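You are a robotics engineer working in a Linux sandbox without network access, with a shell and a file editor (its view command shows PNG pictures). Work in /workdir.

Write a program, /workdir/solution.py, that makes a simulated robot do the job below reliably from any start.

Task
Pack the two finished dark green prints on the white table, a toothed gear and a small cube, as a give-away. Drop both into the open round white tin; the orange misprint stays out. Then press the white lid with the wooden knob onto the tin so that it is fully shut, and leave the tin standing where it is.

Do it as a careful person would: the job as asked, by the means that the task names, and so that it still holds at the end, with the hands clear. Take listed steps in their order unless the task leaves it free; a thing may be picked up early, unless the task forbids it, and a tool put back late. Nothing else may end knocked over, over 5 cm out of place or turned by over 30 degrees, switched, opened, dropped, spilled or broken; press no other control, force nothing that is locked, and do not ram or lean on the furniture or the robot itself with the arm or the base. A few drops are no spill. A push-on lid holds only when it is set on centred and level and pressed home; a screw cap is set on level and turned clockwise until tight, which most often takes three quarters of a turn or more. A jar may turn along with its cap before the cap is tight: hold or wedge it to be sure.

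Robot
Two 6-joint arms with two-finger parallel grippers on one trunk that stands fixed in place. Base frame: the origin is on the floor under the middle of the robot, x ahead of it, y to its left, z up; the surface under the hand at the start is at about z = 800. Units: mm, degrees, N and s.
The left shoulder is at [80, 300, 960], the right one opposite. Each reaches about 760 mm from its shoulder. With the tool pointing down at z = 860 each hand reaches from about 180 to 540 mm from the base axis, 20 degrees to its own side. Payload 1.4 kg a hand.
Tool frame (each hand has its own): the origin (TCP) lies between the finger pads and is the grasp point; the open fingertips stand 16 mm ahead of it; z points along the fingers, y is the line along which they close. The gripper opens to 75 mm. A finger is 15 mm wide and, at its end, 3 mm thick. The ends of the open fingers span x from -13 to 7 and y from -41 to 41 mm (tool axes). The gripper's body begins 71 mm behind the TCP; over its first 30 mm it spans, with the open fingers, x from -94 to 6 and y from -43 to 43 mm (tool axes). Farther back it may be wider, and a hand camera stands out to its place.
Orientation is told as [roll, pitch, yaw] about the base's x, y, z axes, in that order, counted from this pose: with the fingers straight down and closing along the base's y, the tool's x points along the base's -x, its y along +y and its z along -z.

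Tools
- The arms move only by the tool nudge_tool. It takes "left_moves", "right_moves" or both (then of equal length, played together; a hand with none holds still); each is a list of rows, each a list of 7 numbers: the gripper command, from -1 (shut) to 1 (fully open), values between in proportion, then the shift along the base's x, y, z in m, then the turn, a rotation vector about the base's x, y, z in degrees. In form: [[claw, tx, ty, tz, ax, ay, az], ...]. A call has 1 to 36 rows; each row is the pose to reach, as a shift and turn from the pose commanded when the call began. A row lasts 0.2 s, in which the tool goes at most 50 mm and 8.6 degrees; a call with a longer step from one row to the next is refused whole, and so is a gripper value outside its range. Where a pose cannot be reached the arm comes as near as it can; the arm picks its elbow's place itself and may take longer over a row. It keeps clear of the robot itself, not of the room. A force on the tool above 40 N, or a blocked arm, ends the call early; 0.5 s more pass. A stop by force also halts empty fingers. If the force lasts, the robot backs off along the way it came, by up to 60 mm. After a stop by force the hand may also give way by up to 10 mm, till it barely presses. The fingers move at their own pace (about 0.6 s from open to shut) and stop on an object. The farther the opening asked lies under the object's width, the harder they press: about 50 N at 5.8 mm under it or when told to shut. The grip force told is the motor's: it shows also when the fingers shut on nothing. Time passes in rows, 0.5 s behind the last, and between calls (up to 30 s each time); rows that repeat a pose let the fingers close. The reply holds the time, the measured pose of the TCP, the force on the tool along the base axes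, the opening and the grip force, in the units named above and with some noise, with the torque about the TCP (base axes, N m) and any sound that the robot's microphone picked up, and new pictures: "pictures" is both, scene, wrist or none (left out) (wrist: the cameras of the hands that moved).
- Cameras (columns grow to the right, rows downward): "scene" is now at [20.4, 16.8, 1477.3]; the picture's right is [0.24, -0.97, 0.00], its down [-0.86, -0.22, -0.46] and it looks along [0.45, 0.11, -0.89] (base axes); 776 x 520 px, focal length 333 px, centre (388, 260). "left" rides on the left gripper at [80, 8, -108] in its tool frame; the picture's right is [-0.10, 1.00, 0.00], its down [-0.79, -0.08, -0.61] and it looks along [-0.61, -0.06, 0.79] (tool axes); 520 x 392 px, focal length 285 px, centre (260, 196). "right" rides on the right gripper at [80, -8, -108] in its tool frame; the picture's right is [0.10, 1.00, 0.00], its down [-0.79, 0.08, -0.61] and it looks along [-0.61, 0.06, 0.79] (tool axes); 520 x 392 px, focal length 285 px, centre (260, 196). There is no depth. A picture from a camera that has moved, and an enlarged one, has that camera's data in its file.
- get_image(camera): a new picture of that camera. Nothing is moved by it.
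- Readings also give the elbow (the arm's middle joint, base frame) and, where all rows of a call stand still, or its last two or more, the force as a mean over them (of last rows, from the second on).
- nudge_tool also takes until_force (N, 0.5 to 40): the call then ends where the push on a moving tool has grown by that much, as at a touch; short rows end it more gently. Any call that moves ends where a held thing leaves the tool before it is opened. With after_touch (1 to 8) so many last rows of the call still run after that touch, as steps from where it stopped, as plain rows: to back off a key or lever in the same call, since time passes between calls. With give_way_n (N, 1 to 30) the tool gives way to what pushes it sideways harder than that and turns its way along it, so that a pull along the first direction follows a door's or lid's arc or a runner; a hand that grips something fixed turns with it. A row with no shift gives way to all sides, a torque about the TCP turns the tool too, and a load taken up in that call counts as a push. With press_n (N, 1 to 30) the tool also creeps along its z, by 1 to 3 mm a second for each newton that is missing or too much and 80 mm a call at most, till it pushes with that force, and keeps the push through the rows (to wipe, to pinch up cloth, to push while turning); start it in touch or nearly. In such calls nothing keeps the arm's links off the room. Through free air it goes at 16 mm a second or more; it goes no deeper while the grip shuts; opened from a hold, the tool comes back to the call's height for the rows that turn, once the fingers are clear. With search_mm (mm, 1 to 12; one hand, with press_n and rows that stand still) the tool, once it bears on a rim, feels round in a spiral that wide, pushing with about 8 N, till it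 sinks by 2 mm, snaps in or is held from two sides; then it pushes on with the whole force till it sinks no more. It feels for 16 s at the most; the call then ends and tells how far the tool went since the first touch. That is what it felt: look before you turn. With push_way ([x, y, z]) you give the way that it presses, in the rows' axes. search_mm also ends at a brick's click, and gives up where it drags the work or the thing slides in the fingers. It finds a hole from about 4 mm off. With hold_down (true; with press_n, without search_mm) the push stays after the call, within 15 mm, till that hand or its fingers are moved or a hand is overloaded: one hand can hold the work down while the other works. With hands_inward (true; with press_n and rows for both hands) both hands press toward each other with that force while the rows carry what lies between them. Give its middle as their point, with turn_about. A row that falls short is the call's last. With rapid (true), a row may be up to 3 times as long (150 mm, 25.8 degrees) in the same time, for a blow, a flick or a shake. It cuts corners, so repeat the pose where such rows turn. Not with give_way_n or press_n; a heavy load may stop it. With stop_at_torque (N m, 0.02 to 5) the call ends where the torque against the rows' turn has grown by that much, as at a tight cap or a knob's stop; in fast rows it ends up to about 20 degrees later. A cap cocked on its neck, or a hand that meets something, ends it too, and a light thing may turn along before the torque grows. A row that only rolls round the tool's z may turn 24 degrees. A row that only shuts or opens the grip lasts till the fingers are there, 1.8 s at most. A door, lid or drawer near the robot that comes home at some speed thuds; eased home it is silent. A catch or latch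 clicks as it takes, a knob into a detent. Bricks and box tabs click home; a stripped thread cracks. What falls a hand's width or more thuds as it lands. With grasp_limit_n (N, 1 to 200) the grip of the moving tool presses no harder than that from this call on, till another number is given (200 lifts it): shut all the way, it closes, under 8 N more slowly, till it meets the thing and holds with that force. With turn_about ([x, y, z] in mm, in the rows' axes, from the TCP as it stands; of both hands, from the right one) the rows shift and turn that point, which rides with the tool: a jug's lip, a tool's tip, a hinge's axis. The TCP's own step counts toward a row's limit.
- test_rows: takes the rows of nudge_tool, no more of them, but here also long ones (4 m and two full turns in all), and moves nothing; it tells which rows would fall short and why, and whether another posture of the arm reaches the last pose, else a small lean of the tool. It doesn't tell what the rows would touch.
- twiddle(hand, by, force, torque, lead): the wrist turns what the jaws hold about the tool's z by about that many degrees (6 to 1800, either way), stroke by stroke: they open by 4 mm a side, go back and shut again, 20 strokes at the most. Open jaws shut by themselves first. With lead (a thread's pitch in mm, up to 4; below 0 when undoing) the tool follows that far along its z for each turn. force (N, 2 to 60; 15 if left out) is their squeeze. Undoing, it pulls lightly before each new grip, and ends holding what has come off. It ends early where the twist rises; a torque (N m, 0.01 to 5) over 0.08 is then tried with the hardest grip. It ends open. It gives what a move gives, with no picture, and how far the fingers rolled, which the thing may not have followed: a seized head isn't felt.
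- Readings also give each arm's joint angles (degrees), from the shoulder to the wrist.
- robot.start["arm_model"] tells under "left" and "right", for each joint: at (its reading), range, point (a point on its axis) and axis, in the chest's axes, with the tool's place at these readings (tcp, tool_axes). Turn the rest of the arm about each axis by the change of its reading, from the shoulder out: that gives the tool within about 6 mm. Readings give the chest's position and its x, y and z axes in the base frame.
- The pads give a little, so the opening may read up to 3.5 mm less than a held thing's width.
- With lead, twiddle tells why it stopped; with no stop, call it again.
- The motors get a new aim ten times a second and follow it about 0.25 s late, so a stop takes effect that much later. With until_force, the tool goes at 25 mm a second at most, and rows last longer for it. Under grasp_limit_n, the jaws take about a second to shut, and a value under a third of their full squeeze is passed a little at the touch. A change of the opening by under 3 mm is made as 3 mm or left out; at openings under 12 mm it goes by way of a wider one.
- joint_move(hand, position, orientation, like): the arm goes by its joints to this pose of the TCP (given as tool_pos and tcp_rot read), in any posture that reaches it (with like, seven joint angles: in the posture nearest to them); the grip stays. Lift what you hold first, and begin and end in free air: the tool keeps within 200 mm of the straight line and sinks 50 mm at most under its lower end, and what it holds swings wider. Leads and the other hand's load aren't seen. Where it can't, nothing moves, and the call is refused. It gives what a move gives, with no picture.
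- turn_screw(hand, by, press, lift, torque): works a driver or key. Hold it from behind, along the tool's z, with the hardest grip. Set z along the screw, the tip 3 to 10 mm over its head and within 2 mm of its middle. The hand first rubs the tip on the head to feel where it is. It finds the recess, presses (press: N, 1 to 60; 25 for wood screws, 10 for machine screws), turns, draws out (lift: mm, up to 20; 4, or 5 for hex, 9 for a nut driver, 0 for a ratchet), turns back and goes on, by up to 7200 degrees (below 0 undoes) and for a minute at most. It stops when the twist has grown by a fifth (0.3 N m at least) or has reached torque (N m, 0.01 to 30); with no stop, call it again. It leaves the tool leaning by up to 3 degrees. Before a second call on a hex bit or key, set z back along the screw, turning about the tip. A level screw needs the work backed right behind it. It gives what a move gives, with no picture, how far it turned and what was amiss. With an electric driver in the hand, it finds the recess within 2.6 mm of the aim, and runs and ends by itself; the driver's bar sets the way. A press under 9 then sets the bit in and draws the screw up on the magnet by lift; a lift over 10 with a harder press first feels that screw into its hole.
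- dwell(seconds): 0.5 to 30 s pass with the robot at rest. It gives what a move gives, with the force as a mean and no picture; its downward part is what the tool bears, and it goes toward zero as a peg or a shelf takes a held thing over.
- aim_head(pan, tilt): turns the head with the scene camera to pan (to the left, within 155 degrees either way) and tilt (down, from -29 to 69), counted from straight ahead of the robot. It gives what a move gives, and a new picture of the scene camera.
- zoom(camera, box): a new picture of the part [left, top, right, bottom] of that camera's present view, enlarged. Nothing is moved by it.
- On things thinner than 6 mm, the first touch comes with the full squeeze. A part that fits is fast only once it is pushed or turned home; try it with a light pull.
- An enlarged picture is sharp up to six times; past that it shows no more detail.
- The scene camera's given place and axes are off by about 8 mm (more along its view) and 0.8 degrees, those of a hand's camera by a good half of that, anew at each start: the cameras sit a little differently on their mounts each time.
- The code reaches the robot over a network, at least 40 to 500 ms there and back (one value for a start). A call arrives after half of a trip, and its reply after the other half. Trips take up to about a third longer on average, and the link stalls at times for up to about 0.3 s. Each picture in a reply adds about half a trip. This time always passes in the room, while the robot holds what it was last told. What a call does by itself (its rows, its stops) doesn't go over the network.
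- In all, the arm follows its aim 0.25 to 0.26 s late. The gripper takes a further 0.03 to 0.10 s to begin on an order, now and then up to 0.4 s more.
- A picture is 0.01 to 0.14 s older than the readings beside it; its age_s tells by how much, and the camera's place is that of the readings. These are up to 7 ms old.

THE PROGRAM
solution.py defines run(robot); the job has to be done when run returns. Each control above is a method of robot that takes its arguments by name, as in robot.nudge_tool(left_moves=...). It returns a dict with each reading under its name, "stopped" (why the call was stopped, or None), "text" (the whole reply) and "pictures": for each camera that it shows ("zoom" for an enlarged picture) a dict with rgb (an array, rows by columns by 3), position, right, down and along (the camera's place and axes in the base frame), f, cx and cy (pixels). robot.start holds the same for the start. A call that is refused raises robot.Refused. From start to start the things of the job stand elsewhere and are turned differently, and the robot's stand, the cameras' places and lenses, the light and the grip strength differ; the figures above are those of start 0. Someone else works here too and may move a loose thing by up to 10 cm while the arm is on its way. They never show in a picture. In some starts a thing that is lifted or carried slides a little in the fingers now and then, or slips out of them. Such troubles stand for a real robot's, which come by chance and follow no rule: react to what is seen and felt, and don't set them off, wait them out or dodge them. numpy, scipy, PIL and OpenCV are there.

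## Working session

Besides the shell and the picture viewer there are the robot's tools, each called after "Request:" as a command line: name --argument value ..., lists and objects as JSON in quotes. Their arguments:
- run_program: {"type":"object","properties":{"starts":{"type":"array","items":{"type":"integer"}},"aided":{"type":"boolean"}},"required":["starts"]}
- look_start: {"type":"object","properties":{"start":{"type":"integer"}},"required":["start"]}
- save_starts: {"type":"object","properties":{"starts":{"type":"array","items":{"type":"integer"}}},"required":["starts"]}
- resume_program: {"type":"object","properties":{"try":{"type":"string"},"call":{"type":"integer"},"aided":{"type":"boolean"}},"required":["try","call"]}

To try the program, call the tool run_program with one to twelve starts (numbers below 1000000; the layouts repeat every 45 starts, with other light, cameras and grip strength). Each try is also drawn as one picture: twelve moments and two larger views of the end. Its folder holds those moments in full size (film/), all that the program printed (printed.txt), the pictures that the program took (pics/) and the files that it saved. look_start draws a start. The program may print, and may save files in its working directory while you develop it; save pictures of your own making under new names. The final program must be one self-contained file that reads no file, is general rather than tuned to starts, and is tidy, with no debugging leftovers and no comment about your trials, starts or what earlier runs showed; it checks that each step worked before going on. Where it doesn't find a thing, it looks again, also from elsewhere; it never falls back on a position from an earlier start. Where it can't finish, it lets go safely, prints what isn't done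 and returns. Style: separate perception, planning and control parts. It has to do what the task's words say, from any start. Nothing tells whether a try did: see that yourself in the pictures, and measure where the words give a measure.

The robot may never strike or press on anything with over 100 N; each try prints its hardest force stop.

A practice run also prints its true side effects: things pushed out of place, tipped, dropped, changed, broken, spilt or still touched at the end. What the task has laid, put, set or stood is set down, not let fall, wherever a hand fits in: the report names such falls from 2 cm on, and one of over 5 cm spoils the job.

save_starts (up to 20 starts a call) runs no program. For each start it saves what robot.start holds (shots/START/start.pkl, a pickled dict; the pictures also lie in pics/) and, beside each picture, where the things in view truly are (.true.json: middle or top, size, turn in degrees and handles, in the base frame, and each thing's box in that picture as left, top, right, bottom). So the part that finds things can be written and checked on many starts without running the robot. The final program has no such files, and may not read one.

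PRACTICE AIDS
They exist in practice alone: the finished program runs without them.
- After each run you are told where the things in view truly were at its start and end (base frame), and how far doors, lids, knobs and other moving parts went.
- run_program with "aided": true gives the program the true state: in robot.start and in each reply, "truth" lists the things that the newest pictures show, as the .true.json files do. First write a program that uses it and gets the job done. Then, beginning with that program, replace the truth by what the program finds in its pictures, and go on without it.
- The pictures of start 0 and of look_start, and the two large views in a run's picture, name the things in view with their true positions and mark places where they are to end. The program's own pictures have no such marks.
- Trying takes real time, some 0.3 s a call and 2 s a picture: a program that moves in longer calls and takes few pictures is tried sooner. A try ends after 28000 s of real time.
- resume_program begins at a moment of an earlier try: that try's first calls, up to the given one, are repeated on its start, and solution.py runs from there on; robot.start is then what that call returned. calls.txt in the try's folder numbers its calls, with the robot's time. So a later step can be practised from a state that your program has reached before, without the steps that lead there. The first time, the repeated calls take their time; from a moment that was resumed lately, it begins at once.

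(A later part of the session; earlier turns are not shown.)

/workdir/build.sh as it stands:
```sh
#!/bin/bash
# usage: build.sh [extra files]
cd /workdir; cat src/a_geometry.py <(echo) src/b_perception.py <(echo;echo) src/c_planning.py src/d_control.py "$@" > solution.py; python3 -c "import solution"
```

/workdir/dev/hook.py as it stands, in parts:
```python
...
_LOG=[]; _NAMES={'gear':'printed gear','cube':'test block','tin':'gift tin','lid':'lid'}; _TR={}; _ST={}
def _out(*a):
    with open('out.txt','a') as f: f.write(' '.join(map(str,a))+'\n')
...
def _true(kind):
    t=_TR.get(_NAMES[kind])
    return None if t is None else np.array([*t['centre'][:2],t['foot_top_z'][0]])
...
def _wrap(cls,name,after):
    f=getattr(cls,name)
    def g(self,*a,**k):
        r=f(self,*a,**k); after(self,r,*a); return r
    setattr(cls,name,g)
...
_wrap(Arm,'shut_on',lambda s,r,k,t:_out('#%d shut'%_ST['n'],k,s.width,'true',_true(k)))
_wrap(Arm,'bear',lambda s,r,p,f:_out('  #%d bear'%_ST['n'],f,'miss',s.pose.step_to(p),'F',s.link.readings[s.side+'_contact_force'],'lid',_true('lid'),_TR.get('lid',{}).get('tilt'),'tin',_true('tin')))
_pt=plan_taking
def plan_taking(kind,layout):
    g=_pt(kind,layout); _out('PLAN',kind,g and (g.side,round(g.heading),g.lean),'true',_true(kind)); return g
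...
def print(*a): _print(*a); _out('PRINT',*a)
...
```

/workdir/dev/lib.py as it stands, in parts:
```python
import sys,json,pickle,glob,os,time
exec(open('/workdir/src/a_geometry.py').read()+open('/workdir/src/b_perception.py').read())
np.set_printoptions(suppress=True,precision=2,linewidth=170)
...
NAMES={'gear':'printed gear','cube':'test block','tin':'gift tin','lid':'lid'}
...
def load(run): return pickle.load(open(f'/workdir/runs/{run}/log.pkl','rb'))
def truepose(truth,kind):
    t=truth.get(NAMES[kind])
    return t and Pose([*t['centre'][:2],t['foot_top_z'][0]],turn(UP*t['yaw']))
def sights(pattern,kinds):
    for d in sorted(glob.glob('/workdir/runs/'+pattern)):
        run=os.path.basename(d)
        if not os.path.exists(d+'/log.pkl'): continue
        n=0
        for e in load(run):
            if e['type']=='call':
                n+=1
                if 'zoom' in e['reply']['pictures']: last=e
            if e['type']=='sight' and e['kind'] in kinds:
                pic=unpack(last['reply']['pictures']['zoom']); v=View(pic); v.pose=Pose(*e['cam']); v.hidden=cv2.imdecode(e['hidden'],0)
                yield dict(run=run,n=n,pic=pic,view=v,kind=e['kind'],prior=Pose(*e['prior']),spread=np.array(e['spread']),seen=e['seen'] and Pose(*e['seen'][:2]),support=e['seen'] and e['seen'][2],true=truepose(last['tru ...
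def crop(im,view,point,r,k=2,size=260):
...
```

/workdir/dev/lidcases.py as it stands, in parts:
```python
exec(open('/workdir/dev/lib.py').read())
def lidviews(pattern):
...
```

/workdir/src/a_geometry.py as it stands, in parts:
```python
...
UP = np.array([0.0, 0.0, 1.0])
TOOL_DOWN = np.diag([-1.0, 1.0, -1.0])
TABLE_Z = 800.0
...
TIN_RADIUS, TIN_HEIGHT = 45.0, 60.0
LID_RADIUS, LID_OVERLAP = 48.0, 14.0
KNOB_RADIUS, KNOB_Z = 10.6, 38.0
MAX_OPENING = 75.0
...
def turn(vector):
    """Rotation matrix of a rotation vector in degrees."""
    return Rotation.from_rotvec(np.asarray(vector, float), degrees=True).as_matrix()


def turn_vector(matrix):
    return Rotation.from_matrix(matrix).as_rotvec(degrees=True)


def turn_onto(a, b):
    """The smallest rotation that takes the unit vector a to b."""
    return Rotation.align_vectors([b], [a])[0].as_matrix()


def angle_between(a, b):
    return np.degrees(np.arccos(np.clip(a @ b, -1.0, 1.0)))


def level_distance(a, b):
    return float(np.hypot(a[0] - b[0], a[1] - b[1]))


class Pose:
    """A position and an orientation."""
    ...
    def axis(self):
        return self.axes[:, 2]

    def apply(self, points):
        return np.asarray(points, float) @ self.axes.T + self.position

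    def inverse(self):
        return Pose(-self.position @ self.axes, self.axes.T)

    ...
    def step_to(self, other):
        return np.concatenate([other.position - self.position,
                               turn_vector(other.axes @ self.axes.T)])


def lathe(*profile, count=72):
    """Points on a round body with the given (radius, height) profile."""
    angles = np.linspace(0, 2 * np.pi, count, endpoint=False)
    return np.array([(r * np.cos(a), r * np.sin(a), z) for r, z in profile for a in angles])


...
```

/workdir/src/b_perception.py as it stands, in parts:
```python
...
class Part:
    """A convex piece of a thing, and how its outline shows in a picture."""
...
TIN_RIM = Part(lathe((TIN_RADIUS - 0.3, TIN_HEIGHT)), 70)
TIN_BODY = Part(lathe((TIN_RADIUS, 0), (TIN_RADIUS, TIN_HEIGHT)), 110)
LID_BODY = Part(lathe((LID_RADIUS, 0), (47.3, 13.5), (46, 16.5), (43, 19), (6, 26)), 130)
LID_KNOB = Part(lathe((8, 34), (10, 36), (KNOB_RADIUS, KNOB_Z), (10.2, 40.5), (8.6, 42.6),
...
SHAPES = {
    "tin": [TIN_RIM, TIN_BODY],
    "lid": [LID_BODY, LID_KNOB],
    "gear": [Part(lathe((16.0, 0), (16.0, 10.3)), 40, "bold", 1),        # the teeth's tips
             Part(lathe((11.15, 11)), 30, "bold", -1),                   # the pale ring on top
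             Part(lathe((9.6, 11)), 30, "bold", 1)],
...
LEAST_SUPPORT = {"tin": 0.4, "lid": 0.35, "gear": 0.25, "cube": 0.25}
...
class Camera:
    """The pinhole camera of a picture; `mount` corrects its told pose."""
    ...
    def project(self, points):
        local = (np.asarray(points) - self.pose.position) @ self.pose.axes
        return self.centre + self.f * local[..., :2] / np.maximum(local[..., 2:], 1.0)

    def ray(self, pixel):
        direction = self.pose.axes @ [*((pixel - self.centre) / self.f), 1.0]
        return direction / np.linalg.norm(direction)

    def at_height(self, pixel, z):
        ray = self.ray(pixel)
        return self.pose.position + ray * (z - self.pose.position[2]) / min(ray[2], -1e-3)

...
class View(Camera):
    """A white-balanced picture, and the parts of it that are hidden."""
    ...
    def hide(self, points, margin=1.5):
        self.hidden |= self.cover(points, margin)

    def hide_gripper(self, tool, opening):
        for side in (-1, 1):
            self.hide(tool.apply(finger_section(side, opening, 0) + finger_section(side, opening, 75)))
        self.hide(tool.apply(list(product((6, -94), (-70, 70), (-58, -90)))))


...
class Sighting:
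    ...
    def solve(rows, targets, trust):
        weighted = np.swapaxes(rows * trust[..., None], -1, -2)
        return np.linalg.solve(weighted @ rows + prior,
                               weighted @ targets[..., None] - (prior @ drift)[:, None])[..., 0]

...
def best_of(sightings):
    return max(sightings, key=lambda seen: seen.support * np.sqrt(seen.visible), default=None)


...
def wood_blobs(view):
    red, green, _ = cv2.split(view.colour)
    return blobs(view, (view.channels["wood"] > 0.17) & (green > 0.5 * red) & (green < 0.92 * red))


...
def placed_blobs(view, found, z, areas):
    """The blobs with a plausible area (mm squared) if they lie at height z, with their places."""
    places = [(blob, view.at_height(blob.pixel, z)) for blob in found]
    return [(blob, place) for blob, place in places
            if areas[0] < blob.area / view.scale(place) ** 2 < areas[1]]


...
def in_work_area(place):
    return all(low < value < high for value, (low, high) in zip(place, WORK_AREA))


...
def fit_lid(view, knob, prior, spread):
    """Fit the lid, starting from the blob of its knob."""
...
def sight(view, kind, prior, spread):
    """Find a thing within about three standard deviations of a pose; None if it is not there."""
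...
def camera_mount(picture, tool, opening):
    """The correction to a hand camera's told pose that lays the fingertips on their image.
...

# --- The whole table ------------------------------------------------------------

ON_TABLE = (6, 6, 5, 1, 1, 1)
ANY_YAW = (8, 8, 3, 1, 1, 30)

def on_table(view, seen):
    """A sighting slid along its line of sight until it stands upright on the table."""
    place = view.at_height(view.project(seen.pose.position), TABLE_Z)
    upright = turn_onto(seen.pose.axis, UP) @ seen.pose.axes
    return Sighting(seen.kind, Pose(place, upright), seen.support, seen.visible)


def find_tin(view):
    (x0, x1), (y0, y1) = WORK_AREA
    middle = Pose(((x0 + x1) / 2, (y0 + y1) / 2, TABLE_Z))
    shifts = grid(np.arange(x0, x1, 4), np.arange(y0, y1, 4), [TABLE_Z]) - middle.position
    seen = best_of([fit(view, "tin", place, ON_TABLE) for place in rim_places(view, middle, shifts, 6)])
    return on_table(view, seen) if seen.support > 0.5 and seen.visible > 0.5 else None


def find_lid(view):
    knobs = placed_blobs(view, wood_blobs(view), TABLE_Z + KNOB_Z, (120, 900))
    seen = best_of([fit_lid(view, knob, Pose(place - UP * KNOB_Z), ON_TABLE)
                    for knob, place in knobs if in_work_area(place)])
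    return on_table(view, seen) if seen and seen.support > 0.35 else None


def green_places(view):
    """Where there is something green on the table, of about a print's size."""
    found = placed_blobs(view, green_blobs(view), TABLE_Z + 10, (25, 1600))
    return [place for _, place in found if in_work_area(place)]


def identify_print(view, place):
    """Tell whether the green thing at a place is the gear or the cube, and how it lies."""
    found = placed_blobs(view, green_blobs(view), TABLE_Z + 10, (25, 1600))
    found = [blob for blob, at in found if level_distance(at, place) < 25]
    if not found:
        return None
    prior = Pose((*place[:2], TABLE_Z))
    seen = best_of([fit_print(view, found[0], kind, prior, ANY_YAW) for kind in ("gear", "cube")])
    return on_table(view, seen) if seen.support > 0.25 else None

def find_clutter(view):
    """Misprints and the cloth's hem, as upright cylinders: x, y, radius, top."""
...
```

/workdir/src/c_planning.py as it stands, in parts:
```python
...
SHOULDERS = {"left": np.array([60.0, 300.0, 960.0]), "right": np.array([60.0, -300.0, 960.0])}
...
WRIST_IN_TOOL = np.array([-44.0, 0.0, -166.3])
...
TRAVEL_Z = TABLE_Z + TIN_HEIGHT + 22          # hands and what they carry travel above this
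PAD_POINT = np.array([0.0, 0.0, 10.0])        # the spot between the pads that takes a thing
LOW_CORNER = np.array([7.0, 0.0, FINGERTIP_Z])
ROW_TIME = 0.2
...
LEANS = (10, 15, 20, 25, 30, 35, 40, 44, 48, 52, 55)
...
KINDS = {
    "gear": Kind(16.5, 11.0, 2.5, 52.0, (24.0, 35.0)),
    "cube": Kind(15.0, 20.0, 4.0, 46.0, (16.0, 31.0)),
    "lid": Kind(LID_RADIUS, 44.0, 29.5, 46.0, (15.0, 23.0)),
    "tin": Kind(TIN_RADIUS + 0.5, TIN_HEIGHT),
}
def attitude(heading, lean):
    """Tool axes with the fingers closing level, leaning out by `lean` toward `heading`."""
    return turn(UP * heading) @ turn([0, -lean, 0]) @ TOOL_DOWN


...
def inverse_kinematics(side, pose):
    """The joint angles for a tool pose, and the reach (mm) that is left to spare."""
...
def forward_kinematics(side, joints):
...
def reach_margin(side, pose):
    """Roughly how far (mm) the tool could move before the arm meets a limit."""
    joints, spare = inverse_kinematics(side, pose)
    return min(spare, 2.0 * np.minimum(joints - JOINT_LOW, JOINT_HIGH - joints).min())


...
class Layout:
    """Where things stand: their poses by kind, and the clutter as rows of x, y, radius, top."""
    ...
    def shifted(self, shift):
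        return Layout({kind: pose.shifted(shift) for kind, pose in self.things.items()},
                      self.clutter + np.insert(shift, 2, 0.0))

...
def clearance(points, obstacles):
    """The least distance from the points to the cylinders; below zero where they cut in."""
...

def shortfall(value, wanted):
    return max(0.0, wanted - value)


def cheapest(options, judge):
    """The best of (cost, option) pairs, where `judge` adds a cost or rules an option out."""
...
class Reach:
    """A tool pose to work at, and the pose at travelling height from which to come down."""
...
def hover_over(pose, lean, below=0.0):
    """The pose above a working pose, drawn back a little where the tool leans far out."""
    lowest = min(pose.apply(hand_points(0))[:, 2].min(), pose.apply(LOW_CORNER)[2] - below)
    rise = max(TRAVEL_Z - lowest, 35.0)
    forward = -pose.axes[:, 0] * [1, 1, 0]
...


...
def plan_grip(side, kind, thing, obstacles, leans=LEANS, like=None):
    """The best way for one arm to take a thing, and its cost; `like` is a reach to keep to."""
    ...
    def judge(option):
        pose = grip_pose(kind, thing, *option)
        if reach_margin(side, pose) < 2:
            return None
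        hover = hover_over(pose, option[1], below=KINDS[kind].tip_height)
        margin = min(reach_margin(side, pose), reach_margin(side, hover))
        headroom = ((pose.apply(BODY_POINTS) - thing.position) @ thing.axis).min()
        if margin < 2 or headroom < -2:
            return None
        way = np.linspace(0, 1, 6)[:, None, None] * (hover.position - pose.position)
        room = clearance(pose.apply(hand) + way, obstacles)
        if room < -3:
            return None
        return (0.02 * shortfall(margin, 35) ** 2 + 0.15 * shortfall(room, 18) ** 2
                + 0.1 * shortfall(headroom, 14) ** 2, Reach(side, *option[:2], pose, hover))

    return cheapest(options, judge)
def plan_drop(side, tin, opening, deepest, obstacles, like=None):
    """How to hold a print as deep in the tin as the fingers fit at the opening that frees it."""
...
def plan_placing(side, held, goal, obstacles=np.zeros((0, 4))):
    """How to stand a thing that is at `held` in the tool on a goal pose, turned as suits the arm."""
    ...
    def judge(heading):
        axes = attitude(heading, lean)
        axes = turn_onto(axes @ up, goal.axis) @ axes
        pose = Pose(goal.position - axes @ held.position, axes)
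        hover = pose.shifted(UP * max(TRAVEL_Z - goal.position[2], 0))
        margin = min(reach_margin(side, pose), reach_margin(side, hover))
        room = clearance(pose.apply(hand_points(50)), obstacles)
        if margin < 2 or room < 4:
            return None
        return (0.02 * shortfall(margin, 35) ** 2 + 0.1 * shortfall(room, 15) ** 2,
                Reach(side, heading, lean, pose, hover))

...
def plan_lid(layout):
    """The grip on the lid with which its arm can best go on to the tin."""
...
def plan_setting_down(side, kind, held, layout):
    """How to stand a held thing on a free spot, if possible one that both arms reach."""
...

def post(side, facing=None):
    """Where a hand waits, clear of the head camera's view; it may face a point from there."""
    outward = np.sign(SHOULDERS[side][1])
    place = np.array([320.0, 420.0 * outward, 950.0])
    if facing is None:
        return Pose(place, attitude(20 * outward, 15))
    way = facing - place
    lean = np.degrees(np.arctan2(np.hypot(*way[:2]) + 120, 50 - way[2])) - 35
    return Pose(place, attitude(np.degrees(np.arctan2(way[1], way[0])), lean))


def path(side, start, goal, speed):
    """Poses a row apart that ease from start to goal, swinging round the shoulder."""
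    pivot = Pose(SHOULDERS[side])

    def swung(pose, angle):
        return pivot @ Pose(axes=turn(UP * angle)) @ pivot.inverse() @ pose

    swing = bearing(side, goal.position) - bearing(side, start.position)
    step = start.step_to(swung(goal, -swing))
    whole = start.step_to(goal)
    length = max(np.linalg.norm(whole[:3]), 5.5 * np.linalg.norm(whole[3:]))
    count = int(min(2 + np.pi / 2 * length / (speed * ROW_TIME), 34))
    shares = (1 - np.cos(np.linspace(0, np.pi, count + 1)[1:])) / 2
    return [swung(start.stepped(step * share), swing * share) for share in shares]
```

View /tmp/s.png

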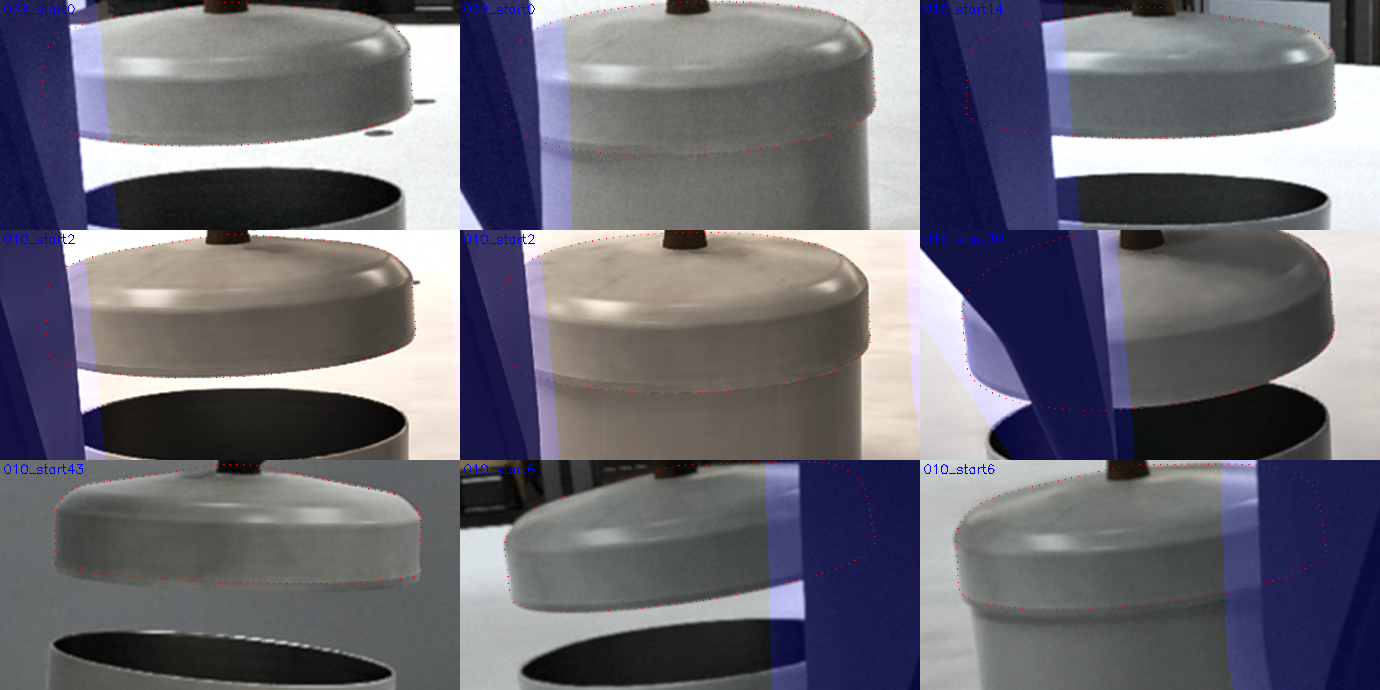

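```bash
cd /workdir; python3 - <<'E'
p=open('src/b_perception.py').read()
p=p.replace('''LID_BODY = Part(lathe((LID_RADIUS, 0), (47.3, 13.5), (46, 16.5), (43, 19), (6, 26)), 130)''',
'''LID_BODY = Part(lathe((47.3, 0), (LID_RADIUS, 1), (47.3, 15.5), (46, 18.5), (43, 21), (6, 28)), 130)''')
p=p.replace('''# --- The whole table ---''','''# --- The lid over the tin -------------------------------------------------------

def over_rim(lid, tin):
    """The lid's pose in a level frame in the middle of the tin's rim."""
    rim = Pose(tin.apply(UP * TIN_HEIGHT), turn_onto(UP, tin.axis))
    return rim.inverse() @ lid


def triangulate(offsets, sight_lines):
    """The offset that best agrees with several views, each sure only across its line of sight."""
    weights = [np.eye(3) - 0.99 * np.outer(line, line) for line in sight_lines]
    return np.linalg.solve(sum(weights), sum(w @ offset for w, offset in zip(weights, offsets)))


# --- The whole table ---''')
old=p[p.index('def find_lid'):p.index('def green_places')]
p=p.replace(old,'''def find_lid(view):
    """The lid, which lies on the table or else on top of the tin."""
    knobs = placed_blobs(view, wood_blobs(view), TABLE_Z + KNOB_Z, (120, 1000))
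    seen = best_of([fit_lid(view, knob, Pose(view.at_height(knob.pixel, z + KNOB_Z) - UP * KNOB_Z), spread)
                    for knob, place in knobs if in_work_area(place)
                    for z, spread in ((TABLE_Z, ON_TABLE), (TABLE_Z + 53, ON_TIN))])
    if seen is None or seen.support < LEAST_SUPPORT["lid"]:
        return None
    return seen if on_tin(seen.pose) else on_table(view, seen)


def on_tin(lid):
    return lid.position[2] > TABLE_Z + TIN_HEIGHT / 2


def find_tin_under(view, lid):
    view.hide(lid.apply(LID_BODY.points))
    seen = fit(view, "tin", Pose((*lid.position[:2], TABLE_Z)), (15, 15, 5, 1, 1, 1), reach=30.0)
    return on_table(view, seen) if seen.support > LEAST_SUPPORT["tin"] else None


''')
p=p.replace('''ANY_YAW = (8''','''ON_TIN = (6, 6, 6, 4, 4, 1)
ANY_YAW = (8''')
open('src/b_perception.py','w').write(p)

c=open('src/c_planning.py').read()
old=c[c.index('def post('):c.index('def path(')]
c=c.replace(old,'''def parking_pose(side):
    """Where a hand waits, clear of the head camera's view of the table."""
    outward = np.sign(SHOULDERS[side][1])
    return Pose((320.0, 420.0 * outward, 950.0), attitude(20 * outward, 15))


def plan_watch(side, point, across):
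    """A pose from whose camera a point shows below the fingers, seen across a heading."""
    inward = -np.sign(SHOULDERS[side][1])

    def judge(option):
        heading, distance = option
        axes = attitude(heading, 52)
        eye = point + distance * turn(UP * heading) @ turn([0, 20, 0]) @ [-1, 0, 0]
        pose = Pose(eye - axes @ HAND_CAMERA, axes)
        margin = min(reach_margin(side, pose), pose.apply(WRIST_IN_TOOL)[0] - 230)
        return (0.02 * shortfall(margin, 35) ** 2, pose) if margin > 5 else None

    return cheapest([(0.3 * abs(abs(heading - across) - 90) + 0.05 * distance, (heading, distance))
                     for heading in inward * np.arange(35, 111, 5)
                     for distance in range(400, 651, 50)], judge)[0]


''')
c=c.replace('''LOW_CORNER = np.array''','''HAND_CAMERA = np.array([80.0, 0.0, -108.0])
LOW_CORNER = np.array''')
c=c.replace('''def shortfall(''','''def in_sight(tool, point, obstacles):
    """Whether the hand's camera has a free view of a point and of a print's width round it."""
    line = np.linspace(tool.apply(HAND_CAMERA), point, 30)
    return clearance(line, obstacles[obstacles[:, 3] > point[2] + 20]) > 14


def shortfall(''')
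c=c.replace('''        return (0.02 * shortfall(margin, 35) ** 2 + 0.15 * shortfall(room, 18) ** 2
                + 0.1 * shortfall(headroom, 14) ** 2, Reach(side, *option[:2], pose, hover))
''','''        blind = sum(not in_sight(tool, thing.apply(UP * 10), obstacles)
                    for tool in (hover, pose.shifted(UP * 20)))
        return (0.02 * shortfall(margin, 35) ** 2 + 0.15 * shortfall(room, 18) ** 2
                + 0.1 * shortfall(headroom, 14) ** 2 + 8 * blind,
                Reach(side, *option[:2], pose, hover))
''')
c=c.replace('''        hover = pose.shifted(UP * max(TRAVEL_Z - goal.position[2], 0))''','''        hover = pose.shifted(UP * max(TRAVEL_Z - goal.position[2], 28))''')
open('src/c_planning.py','w').write(c)
E
cat > src/d_control.py <<'E'


# =============================================================================
# Control
# =============================================================================

JOINT_PLAY = np.array([0.13, 0.6, 0.38, 0.25, 0.2, 0.24])     # degrees that friction holds back
JOINT_STIFFNESS = np.array([1400.0, 1400.0, 1400.0, 175.0, 175.0, 175.0])     # N mm a degree
MOST_LAG = 9.0                                                # more counts as a blocked arm
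SIDEWAYS_RUN_UP = np.array([0.8, 0.0, 0.0, 0.0, 1.2, 1.2])
FAST, SLOW, CREEP = 170.0, 60.0, 20.0                         # mm a second

# Standard deviations of a thing's pose: from afar, over it, and once that hand has seen it.
WIDE = np.array([24, 24, 24, 3, 3, 1])
ROUGH = np.array([16, 16, 8, 3, 3, 30])
CLOSE = np.array([4, 4, 4, 2, 2, 10])

PRINTS = ("gear", "cube")
TABLE_MIDDLE = np.array([490.0, 20.0, TABLE_Z])
MOST_ROUNDS = 14


class Trouble(Exception):
    """A step did not work out. The job goes on from a new look at the table."""


class Link:
    """The robot with its latest readings."""

    def __init__(self, robot):
        self.robot = robot
        self.readings = dict(robot.start)
        self.snapped = False            # the lid was heard to snap on, and not to pop off since

    def call(self, control, **arguments):
        try:
            reply = getattr(self.robot, control)(**arguments)
        except self.robot.Refused as refusal:
            raise Trouble(f"{control} was refused: {refusal}") from refusal
        self.readings.update(reply)
        heard = " ".join(line for line in reply["text"].splitlines() if line.startswith("heard"))
        if "snap" in heard or "pop" in heard:
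            self.snapped = heard.rfind("snap") > heard.rfind("pop")
        return reply

    def zoom(self, camera, box):
        return self.call("zoom", camera=camera, box=box)["pictures"]["zoom"]


class Head:
    """The head with the scene camera."""

    def __init__(self, link):
        self.link = link
        self.camera = self.aim = None

    def turn_to(self, pan, tilt):
        if (pan, tilt) != self.aim:
            reply = self.link.call("aim_head", pan=pan, tilt=tilt)
            self.camera, self.aim = Camera(reply["pictures"]["scene"]), (pan, tilt)

    def look(self, point, radius):
        return View(self.link.zoom("scene", self.camera.box(point, radius)))


class Arm:
    """An arm with its gripper and camera.

    The joints are soft and stick, so each trails its command by a lag. Moves
    take up that lag where a joint reverses, and pushes are made by adding to it.
    """

    def __init__(self, link, side):
        self.link, self.side = link, side
        self.lag = np.zeros(6)
        self.opening = MAX_OPENING
        self.holds = None               # the kind of thing in the fingers
        self.held = None                # and its pose in the tool frame
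        self.camera = Camera(link.readings["pictures"][side])
        self.camera.pose = self.pose.inverse() @ self.camera.pose
        self.mount = None

    @property
    def pose(self):
        angles = self.link.readings[f"{self.side}_tcp_rot"]
        return Pose(self.link.readings[f"{self.side}_tool_pos"],
                    Rotation.from_euler("xyz", angles, degrees=True).as_matrix() @ TOOL_DOWN)

    @property
    def joints(self):
        return inverse_kinematics(self.side, self.pose)[0]

    @property
    def width(self):
        return self.link.readings[f"{self.side}_gripper_width"]

    def joint_path(self, start, goal, speed):
        return np.array([inverse_kinematics(self.side, pose)[0]
                         for pose in path(self.side, start, goal, speed)])

    def play(self, commands):
        """Run through joint commands, a row each. Raises Trouble at a stop or a lost load."""
        start = forward_kinematics(self.side, self.joints + self.lag)
        steps = [start.step_to(forward_kinematics(self.side, joints)) for joints in commands]
        rows = [[2 * self.opening / MAX_OPENING - 1, *(step[:3] / 1000).tolist(), *step[3:].tolist()]
                for step in steps + steps[-1:]]
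        stopped = self.link.call("nudge_tool", **{f"{self.side}_moves": rows})["stopped"]
        self.lag = np.zeros(6) if stopped else commands[-1] - self.joints
        if self.holds and self.width < KINDS[self.holds].widths[0]:
            lost, self.holds = self.holds, None
            raise Trouble(f"the {lost} is not in the fingers")
        if stopped:
            raise Trouble(f"the {self.side} arm was stopped: {stopped}")

    def move(self, goal, speed=FAST):
        first = joints = self.joints
        lag, commands = self.lag, []
        for ahead in self.joint_path(self.pose, goal, speed):
            lag = np.clip(lag + 3 * (ahead - joints),
                          np.minimum(lag, -JOINT_PLAY), np.maximum(lag, JOINT_PLAY))
            commands.append(ahead + lag)
            joints = ahead
        self.play(commands)
        travelled = np.minimum(np.abs(self.joints - first) / 10, 0.6)
        self.lag += travelled * (np.clip(lag, -JOINT_PLAY, JOINT_PLAY) - self.lag)

    def settle(self, goal, tolerance, speed=SLOW):
        """Move, and make up for what is missing; returns the distance that is left."""
        for _ in range(3):
            self.move(goal, speed)
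            miss = self.pose.step_to(goal)
            if np.linalg.norm(miss[:3]) < tolerance and np.linalg.norm(miss[3:]) < tolerance:
                break
        return np.linalg.norm(miss[:3])

    def come_down(self, goal):
        """Reach a pose by the same run-up every time, so that friction acts alike every time."""
        top = goal.shifted(UP * 30)
        up, down = self.joint_path(self.pose, top, SLOW), self.joint_path(top, goal, CREEP)
        aside = np.concatenate([np.linspace(0, 1, len(up)) ** 2,
                                np.maximum(np.linspace(1, -0.7, len(down)), 0)])
        self.play(np.vstack([up, down]) + self.lag + np.outer(aside, SIDEWAYS_RUN_UP))

    def sink(self, depth):
        """Go on straight down; returns by how much the hand was held back."""
        goal = self.pose.shifted(-UP * depth)
        self.play(self.joint_path(self.pose, goal, CREEP) + self.lag)
        return self.pose.position[2] - goal.position[2]

    def bear(self, pose, force):
        """Push straight down at a pose with about this force; False if that is too much."""
        joints = inverse_kinematics(self.side, pose)[0]
        heights = np.array([forward_kinematics(self.side, joints + change).position[2]
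                            for change in np.vstack([np.zeros(6), 0.01 * np.eye(6)])])
        give = force * np.degrees(heights[0] - heights[1:]) / 0.01 / JOINT_STIFFNESS
        command = joints + give + np.clip(4 * give, -JOINT_PLAY, JOINT_PLAY)
        if np.abs(command - self.joints).max() > MOST_LAG:
            return False
        start = self.joints + self.lag
        self.play(np.linspace(start, command, 4 + int(np.abs(command - start).max()))[1:])
        return True

    def open_to(self, opening):
        self.opening, self.holds = min(opening, MAX_OPENING), None
        self.play([self.joints + self.lag] * 3)

    def shut_on(self, kind, thing):
        self.opening, self.holds, self.held = 0.0, kind, self.pose.inverse() @ thing
        self.play([self.joints + self.lag] * 4)
        if self.width > KINDS[kind].widths[1]:
            self.open_to(self.width + 12)
            raise Trouble(f"the fingers shut on something other than the {kind}")

    def rise(self):
        """Go up to where the way is free."""
        below = KINDS[self.holds].tip_height if self.holds else 0.0
        self.move(hover_over(self.pose, angle_between(self.pose.axis, -UP), below), SLOW)

    def park(self):
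        if self.pose.position[2] < 940:
            self.rise()
        if np.linalg.norm(self.pose.step_to(parking_pose(self.side))) > 15:
            self.move(parking_pose(self.side))

    def calibrate(self):
        """Find how the camera truly sits, from the image of the open fingers."""
        if self.mount is None:
            picture = self.link.zoom(self.side, self.camera.box(UP * 5, 50))
            self.mount = camera_mount(picture, self.pose, self.width)

    def look(self, point, radius):
        box = self.camera.box(self.pose.inverse().apply(point), radius)
        view = View(self.link.zoom(self.side, box), self.mount or Pose())
        view.hide_gripper(self.pose, self.width)
        if self.holds in PRINTS:
            view.hide((self.pose @ self.held).apply(SHAPES[self.holds][0].points), margin=5.0)
        return view


def found(seen, kind):
    if seen is None or seen.support < LEAST_SUPPORT[kind]:
        raise Trouble(f"the {kind} is not where it was")
    return seen.pose


class LidGauge:
    """Measures how the lid lies over the rim: from the hand that holds it, and from the side."""

    def __init__(self, holder, watcher, tin):
        self.holder, self.watcher = holder, watcher
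        self.tin_from_above = self.tin_from_side = Pose(tin.position)
        self.first = True

    def from_above(self):
        lid = self.holder.pose @ self.holder.held
        view = self.holder.look(lid.position - UP * 15, 110 if self.first else 85)
        lid = found(fit(view, "lid", lid, (4, 4, 4, 4, 4, 1), reach=9.0), "lid")
        self.holder.held = self.holder.pose.inverse() @ lid
        view.hide(lid.apply(LID_BODY.points))
        self.tin_from_above = tin = found(
            sight(view, "tin", self.tin_from_above, ROUGH if self.first else CLOSE), "tin")
        return over_rim(lid, tin), view.ray(view.project(lid.position))

    def from_side(self, expected):
        tin = self.tin_from_side
        if self.first:
            tin = found(sight(self.watcher.look(tin.apply(UP * 40), 130), "tin", tin, WIDE), "tin")
        view = self.watcher.look(tin.apply(UP * 58), 78)
        lid = Pose(tin.apply(UP * TIN_HEIGHT), turn_onto(UP, tin.axis)) @ expected
        lid = found(fit(view, "lid", lid, (4, 4, 4, 3, 3, 1), reach=10.0, shape=[LID_BODY]), "lid")
        view.hide(lid.apply(LID_BODY.points), margin=1.0)
        self.tin_from_side = tin = found(fit(view, "tin", tin, (3, 3, 1, 0.5, 0.5, 1), reach=8.0), "tin")
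        return over_rim(lid, tin), view.ray(view.project(lid.position))

    def read(self):
        above, line_above = self.from_above()
        side, line_side = self.from_side(above)
        self.first = False
        return Pose(triangulate([above.position, side.position], [line_above, line_side]), side.axes)


class Job:
    """Packs the prints and shuts the tin, with a new look at the table before every step."""

    def __init__(self, robot):
        self.link = Link(robot)
        self.head = Head(self.link)
        self.arms = {side: Arm(self.link, side) for side in SHOULDERS}
        self.layout = None
        self.packed = set()
        self.shut = False

    def holder(self):
        return next((arm for arm in self.arms.values() if arm.holds), None)

    def other(self, arm):
        return next(other for other in self.arms.values() if other is not arm)

    def step(self):
        """Look at the table and do the next thing."""
        self.survey()
        kind = next((kind for kind in PRINTS if kind not in self.packed), "lid")
        arm = self.holder() or self.take(kind)
        if arm.holds == "lid":
            self.cover(arm)
        else:
            self.drop(arm)

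    # --- Looking ------------------------------------------------------------------

    def missing(self):
        accounted = {*self.layout.things, *self.packed, *(arm.holds for arm in self.arms.values())}
        return [kind for kind in KINDS if kind not in accounted]

    def survey(self):
        for arm in sorted(self.arms.values(), key=lambda arm: arm.pose.position[2], reverse=True):
            arm.park()
        self.layout = Layout({}, [])
        for pan, tilt in ((0, 55), (25, 50), (-25, 60)):
            self.head.turn_to(pan, tilt)
            self.scan(self.head)
            if not self.missing():
                break
        self.packed -= set(self.layout.things)
        if self.missing():
            raise Trouble(f"the {self.missing()[0]} is not to be seen")

    def scan(self, eye):
        """Add to the layout what the head or a hand finds on the table."""
        things = self.layout.things
        view = eye.look(TABLE_MIDDLE, 350)
        if not things:
            self.layout.clutter = np.reshape(find_clutter(view), (-1, 4))
        lid = find_lid(view)
        tin = find_tin_under(view, lid.pose) if lid and on_tin(lid.pose) else find_tin(view)
        sightings = [lid, tin]
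        if tin:
            view.hide(tin.pose.apply(TIN_RIM.points))
        sightings += [identify_print(eye.look(place, 50), place) for place in green_places(view)]
        for seen in sorted(filter(None, sightings), key=lambda seen: -seen.support):
            things.setdefault(seen.kind, seen.pose)

    def locate(self, arm, kind, spread):
        """Find a thing with a hand's camera, and move the whole layout along with it."""
        prior = self.layout.things[kind]
        middle = prior.apply(UP * KINDS[kind].height / 2)
        view = arm.look(middle, 1.3 * KINDS[kind].radius + 3 * spread[0] + 10)
        pose = found(sight(view, kind, prior, spread), kind)
        self.layout = self.layout.shifted(pose.position - prior.position)
        self.layout.things[kind] = pose
        return pose

    # --- Taking and setting down ------------------------------------------------------

    def take(self, kind):
        grip = plan_taking(kind, self.layout)
        if grip is None:
            raise Trouble(f"no grip on the {kind} is within reach")
        arm = self.arms[grip.side]
        arm.opening = KINDS[kind].opening if arm.mount else MAX_OPENING
        arm.move(grip.hover)
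        arm.calibrate()
        arm.opening = KINDS[kind].opening
        for spread in (ROUGH, CLOSE, CLOSE, CLOSE):
            thing = self.locate(arm, kind, spread)
            obstacles = self.layout.obstacles(but=kind)
            leans = (grip.lean,) if kind == "lid" else LEANS
            last, grip = grip, plan_grip(arm.side, kind, thing, obstacles, leans, like=grip)[0]
            if grip is None:
                raise Trouble(f"no grip on the {kind} is within reach")
            if spread is CLOSE and np.linalg.norm(last.pose.step_to(grip.pose)) < 5:
                break
            if spread is ROUGH or (grip.heading, grip.lean) != (last.heading, last.lean):
                arm.move(grip.hover)
            way = grip.hover.position - grip.pose.position
            above = KINDS[kind].height - KINDS[kind].tip_height + 8
            arm.settle(grip.pose.shifted(way * above / way[2]), 3.0)
            if not in_sight(arm.pose, thing.apply(UP * 10), obstacles):
                break
        arm.settle(grip.pose, 2.0)
        arm.shut_on(kind, thing)
        del self.layout.things[kind]
        arm.move(grip.hover, SLOW)
        return arm

    def set_down(self, arm):
        """Stand what a hand holds on a free spot of the table."""
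        reach = plan_setting_down(arm.side, arm.holds, arm.held, self.layout)
        if reach is None:
            raise Trouble(f"there is no room to set the {arm.holds} down")
        arm.move(reach.hover)
        arm.move(reach.pose.shifted(UP * 15), SLOW)
        held_back = 0.0
        while held_back < 5 and arm.pose.position[2] > reach.pose.position[2] - 25:
            held_back += arm.sink(6)
        arm.bear(arm.pose, 0)
        arm.open_to(KINDS[arm.holds].opening)
        arm.move(reach.hover, SLOW)

    # --- Dropping a print into the tin ------------------------------------------------

    def drop(self, arm):
        kind, freeing = arm.holds, arm.width + 9
        filled = sum(KINDS[inside].height for inside in self.packed)
        deepest = TIN_HEIGHT - filled - KINDS[kind].tip_height - 9
        reach = None
        for spread in (None, ROUGH, CLOSE):
            if reach:
                arm.move(reach.hover)
                self.locate(arm, "tin", spread)
            tin = self.layout.things["tin"]
            reach = plan_drop(arm.side, tin, freeing, deepest, self.layout.obstacles(but="tin"))[0]
            if reach is None:
                return self.set_down(arm)
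        goal = levelled(arm.pose, reach.pose, tin.axis)
        hover = goal.shifted(reach.hover.position - reach.pose.position)
        arm.settle(hover, 3.0)
        if arm.settle(goal, 4.0) > 10:
            raise Trouble("the hand does not get down into the tin")
        arm.open_to(freeing)
        self.packed.add(kind)
        arm.move(hover, SLOW)

    # --- Shutting the tin -------------------------------------------------------------

    def cover(self, arm):
        tin = self.layout.things["tin"]
        rim = Pose(tin.position + UP * TIN_HEIGHT)
        reach = plan_placing(arm.side, arm.held, rim)[0]
        if reach is None:
            return self.set_down(arm)
        arm.move(reach.hover)
        watcher = self.other(arm)
        watcher.move(plan_watch(watcher.side, rim.position, reach.heading))
        gauge = LidGauge(arm, watcher, tin)
        for _ in range(4):
            gap = self.centre_lid(arm, gauge)
            if arm.sink(gap + 7) < 3.5 and arm.sink(LID_OVERLAP - 7) < 5:
                break
            arm.move(arm.pose.shifted(UP * 20), SLOW)
        else:
            raise Trouble("the lid does not go over the rim")
        self.press_lid(arm)
        arm.open_to(KINDS["lid"].opening)
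        arm.rise()
        lid = gauge.from_side(Pose(-UP * LID_OVERLAP))[0]
        self.shut = (self.link.snapped and abs(lid.position[2] + LID_OVERLAP) < 3
                     and angle_between(lid.axis, UP) < 3)
        if not self.shut:
            raise Trouble("the lid is not fully shut")

    def centre_lid(self, arm, gauge):
        """Bring the lid level and centred close over the rim; returns the gap that is left."""
        lid = gauge.read()
        for attempt in range(8):
            foot = (arm.pose @ arm.held).position
            gap = 10.0 if np.hypot(*lid.position[:2]) > 6 or angle_between(lid.axis, UP) > 3 else 4.0
            goal = Pose(foot + UP * gap - lid.position, turn_onto(lid.axis, UP)) @ arm.pose.shifted(-foot)
            if reach_margin(arm.side, goal) < 0:
                raise Trouble("the lid cannot be held level over the tin")
            if attempt == 0:
                arm.move(goal.shifted(UP * 4), SLOW)
            for _ in range(2):
                arm.come_down(goal)
                if level_distance(arm.pose.position, goal.position) < 0.6:
                    break
            lid = gauge.read()
            if (np.hypot(*lid.position[:2]) < 0.6 + 0.1 * attempt and lid.position[2] < 7
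                    and angle_between(lid.axis, UP) < 1 + 0.15 * attempt):
                break
        return lid.position[2]

    def press_lid(self, arm):
        """Press harder and harder until the lid snaps home, then take the load off."""
        seat = arm.pose
        for force in range(2, 31):
            if self.link.snapped or not arm.bear(seat, force):
                break
        arm.bear(arm.pose, 0)

    # --- The end ----------------------------------------------------------------------

    def finish(self):
        """Let go of what is still held, take the hands clear and tell what is not done."""
        try:
            if self.holder():
                self.set_down(self.holder())
            for arm in sorted(self.arms.values(), key=lambda arm: arm.pose.position[2], reverse=True):
                arm.park()
        except Trouble as trouble:
            print(f"While letting go: {trouble}.")
        undone = [f"the {kind} is not in the tin" for kind in PRINTS if kind not in self.packed]
        undone += [] if self.shut else ["the tin is not shut"]
        print(f"Not done: {', '.join(undone)}." if undone else "Both prints are packed and the tin is shut.")


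def levelled(tool, goal, upright):
    """Where the tool must go for a goal seen by its camera, to which `upright` looks upright."""
    way = turn_onto(upright, UP) @ (goal.position - tool.position)
    return Pose(tool.position + way, goal.axes)


def run(robot):
    job = Job(robot)
    for _ in range(MOST_ROUNDS):
        try:
            job.step()
        except Trouble as trouble:
            print(f"Trying again: {trouble}.")
        if job.shut:
            break
    job.finish()
E
python3 - <<'E'
h=open('/workdir/dev/hook.py').read()
h=h.replace("_pt=plan_taking","""def _rel():
    if _true('lid') is None or _true('tin') is None: return ''
    return 'true %s tilt %s'%(np.array(_TR['lid']['centre'])-_TR['gift tin']['centre']-UP*52,_TR['lid']['tilt'])
_f=lambda p:'%s t%s'%(np.array2string(p.position,precision=2),turn_vector(turn_onto(UP,p.axis))[:2])
_wrap(LidGauge,'from_above',lambda s,r:_out('   above',_f(r[0])))
_wrap(LidGauge,'from_side',lambda s,r,e:_out('   side ',_f(r[0])))
_wrap(LidGauge,'read',lambda s,r:_out('#%d GAUGE'%_ST['n'],_f(r),_rel()))
_wrap(Arm,'come_down',lambda s,r,g:_out('  #%d come_down'%_ST['n'],'miss',s.pose.step_to(g),'elbow %.0f'%s.joints[2]))
_sink=Arm.sink
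def _sk(s,d):
    p=s.pose; r=_sink(s,d); _out('  #%d sink %.1f'%(_ST['n'],d),'moved',p.step_to(s.pose),_rel(),'tin',_true('tin')); return r
Arm.sink=_sk
_fit=fit
def fit(view,kind,prior,spread,start=None,reach=5.0,shape=None):
    s=_fit(view,kind,prior,spread,start,reach,shape); fn=_sys._getframe(1).f_code.co_name
    if fn in('from_side','from_above'):
        _LOG.append(dict(type='sight',kind=kind+'_'+fn[5:],prior=(prior.position,prior.axes),spread=spread,cam=(view.pose.position,view.pose.axes),hidden=cv2.imencode('.png',view.hidden)[1],seen=(s.pose.position,s.pose.axes,s.support,s.visible)))
        _out('     fit',kind,fn,'%.2f %.2f'%(s.support,s.visible),prior.step_to(s.pose))
    return s
_pt=plan_taking""")
h=h.replace("_wrap(Arm,'bear',lambda s,r,p,f:_out('  #%d bear'%_ST['n'],f,","_wrap(Arm,'bear',lambda s,r,p,f:_out('  #%d bear'%_ST['n'],f,r,")
open('/workdir/dev/hook.py','w').write(h)
l=open('/workdir/dev/lib.py').read()
l=l.replace("true=truepose(last['truth'],e['kind'])","true=truepose(last['truth'],e['kind'].split('_')[0])")
open('/workdir/dev/lib.py','w').write(l)
E
./build.sh dev/hook.py; python3 - <<'E'
exec(open('/workdir/dev/lib.py').read()); exec(open('/workdir/src/c_planning.py').read())
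for s in range(45):
    T={t['name']:t for t in json.load(open(f'/workdir/shots/{s}/pics/000_scene.true.json'))['things']}
    th={k:Pose([*T[n]['centre'][:2],800],turn(UP*T[n].get('yaw',0))) for k,n in NAMES.items() if n in T and k in('lid','tin')}
    if len(th)<2: print(s,'?'); continue
    lay=Layout(th,[]); g=plan_lid(lay); rim=Pose(th['tin'].position+UP*60)
    r=plan_placing(g.side,g.pose.inverse()@th['lid'],rim)[0]; o='left' if g.side=='right' else 'right'
    w=plan_watch(o,rim.position,r.heading)
    print(s,g.side[0],g.lean,'sp %.0f'%inverse_kinematics(g.side,r.pose)[1],'h %.0f'%r.heading,'w',w and (w.position.round(),round(float(np.degrees(np.arctan2(w.axis[1],w.axis[0]))))),end=' | ' if s%2==0 else '\n')
E
```

```text
0 r 25 sp 57 h 35 w (array([338., 187., 993.]), -55) | 1 r 30 sp 57 h 41 w (array([323., 245., 993.]), -55)
2 r 30 sp 53 h 39 w (array([336., 236., 993.]), -55) | 3 r 40 sp 53 h 18 w (array([530., 109., 993.]), -70)
4 r 30 sp 106 h 29 w (array([357., 138., 993.]), -60) | 5 r 20 sp 59 h 40 w (array([310., 216., 993.]), -60)
6 r 20 sp 113 h 31 w (array([320., 135., 993.]), -65) | 7 r 30 sp 60 h 43 w (array([326., 268., 993.]), -60)
8 r 35 sp 54 h 30 w (array([421., 189., 993.]), -60) | 9 r 20 sp 60 h 36 w (array([329., 189., 993.]), -60)
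10 r 20 sp 69 h 48 w (array([289., 279., 993.]), -70) | 11 r 20 sp 55 h 48 w (array([304., 286., 993.]), -70)
12 r 25 sp 53 h 42 w (array([317., 253., 993.]), -60) | 13 r 30 sp 69 h 42 w (array([321., 258., 993.]), -60)
14 r 44 sp 38 h 23 w (array([525., 161., 993.]), -65) | 15 l 40 sp 157 h -26 w (array([ 381., -122.,  993.]), 65)
16 r 30 sp 40 h 28 w (array([422., 170., 993.]), -60) | 17 r 25 sp 42 h 49 w (array([300., 315., 993.]), -65)
18 r 20 sp 103 h 41 w (array([305., 208., 993.]), -70) | 19 r 20 sp 86 h 40 w (array([302., 211., 993.]), -65)
20 r 20 sp 41 h 34 w (array([334., 181., 993.]), -55) | 21 r 20 sp 57 h 51 w (array([281., 303., 993.]), -70)
22 r 20 sp 182 h 30 w (array([293., 101., 993.]), -75) | 23 l 40 sp 83 h -30 w (array([ 417., -182.,  993.]), 60)
24 r 30 sp 43 h 54 w None | 25 r 25 sp 52 h 40 w (array([331., 239., 993.]), -60)
26 r 30 sp 107 h 30 w (array([351., 148., 993.]), -60) | 27 r 30 sp 40 h 48 w (array([309., 315., 993.]), -60)
28 l 40 sp 105 h -27 w (array([ 426., -160.,  993.]), 65) | 29 r 30 sp 162 h 21 w (array([364.,  75., 993.]), -70)
30 l 40 sp 230 h -22 w (array([333., -74., 993.]), 70) | 31 r 20 sp 178 h 28 w (array([301.,  97., 993.]), -75)
32 r 20 sp 205 h 36 w (array([291., 125., 993.]), -85) | 33 l 40 sp 198 h -19 w (array([377., -66., 993.]), 70)
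34 r 20 sp 233 h 23 w (array([293.,  49., 993.]), -85) | 35 r 20 sp 96 h 34 w (array([321., 168., 993.]), -65)
36 r 30 sp 52 h 42 w (array([318., 258., 993.]), -55) | 37 r 25 sp 49 h 40 w (array([332., 242., 993.]), -60)
38 r 25 sp 43 h 36 w (array([346., 202., 993.]), -55) | 39 r 20 sp 106 h 35 w (array([309., 165., 993.]), -65)
40 r 35 sp 57 h 43 w (array([329., 274., 993.]), -55) | 41 r 30 sp 39 h 31 w (array([408., 196., 993.]), -60)
42 r 20 sp 117 h 35 w (array([319., 164., 993.]), -70) | 43 l 44 sp 83 h -13 w (array([552., -60., 993.]), 75)
44 r 20 sp 59 h 37 w (array([321., 201., 993.]), -60) | 
```

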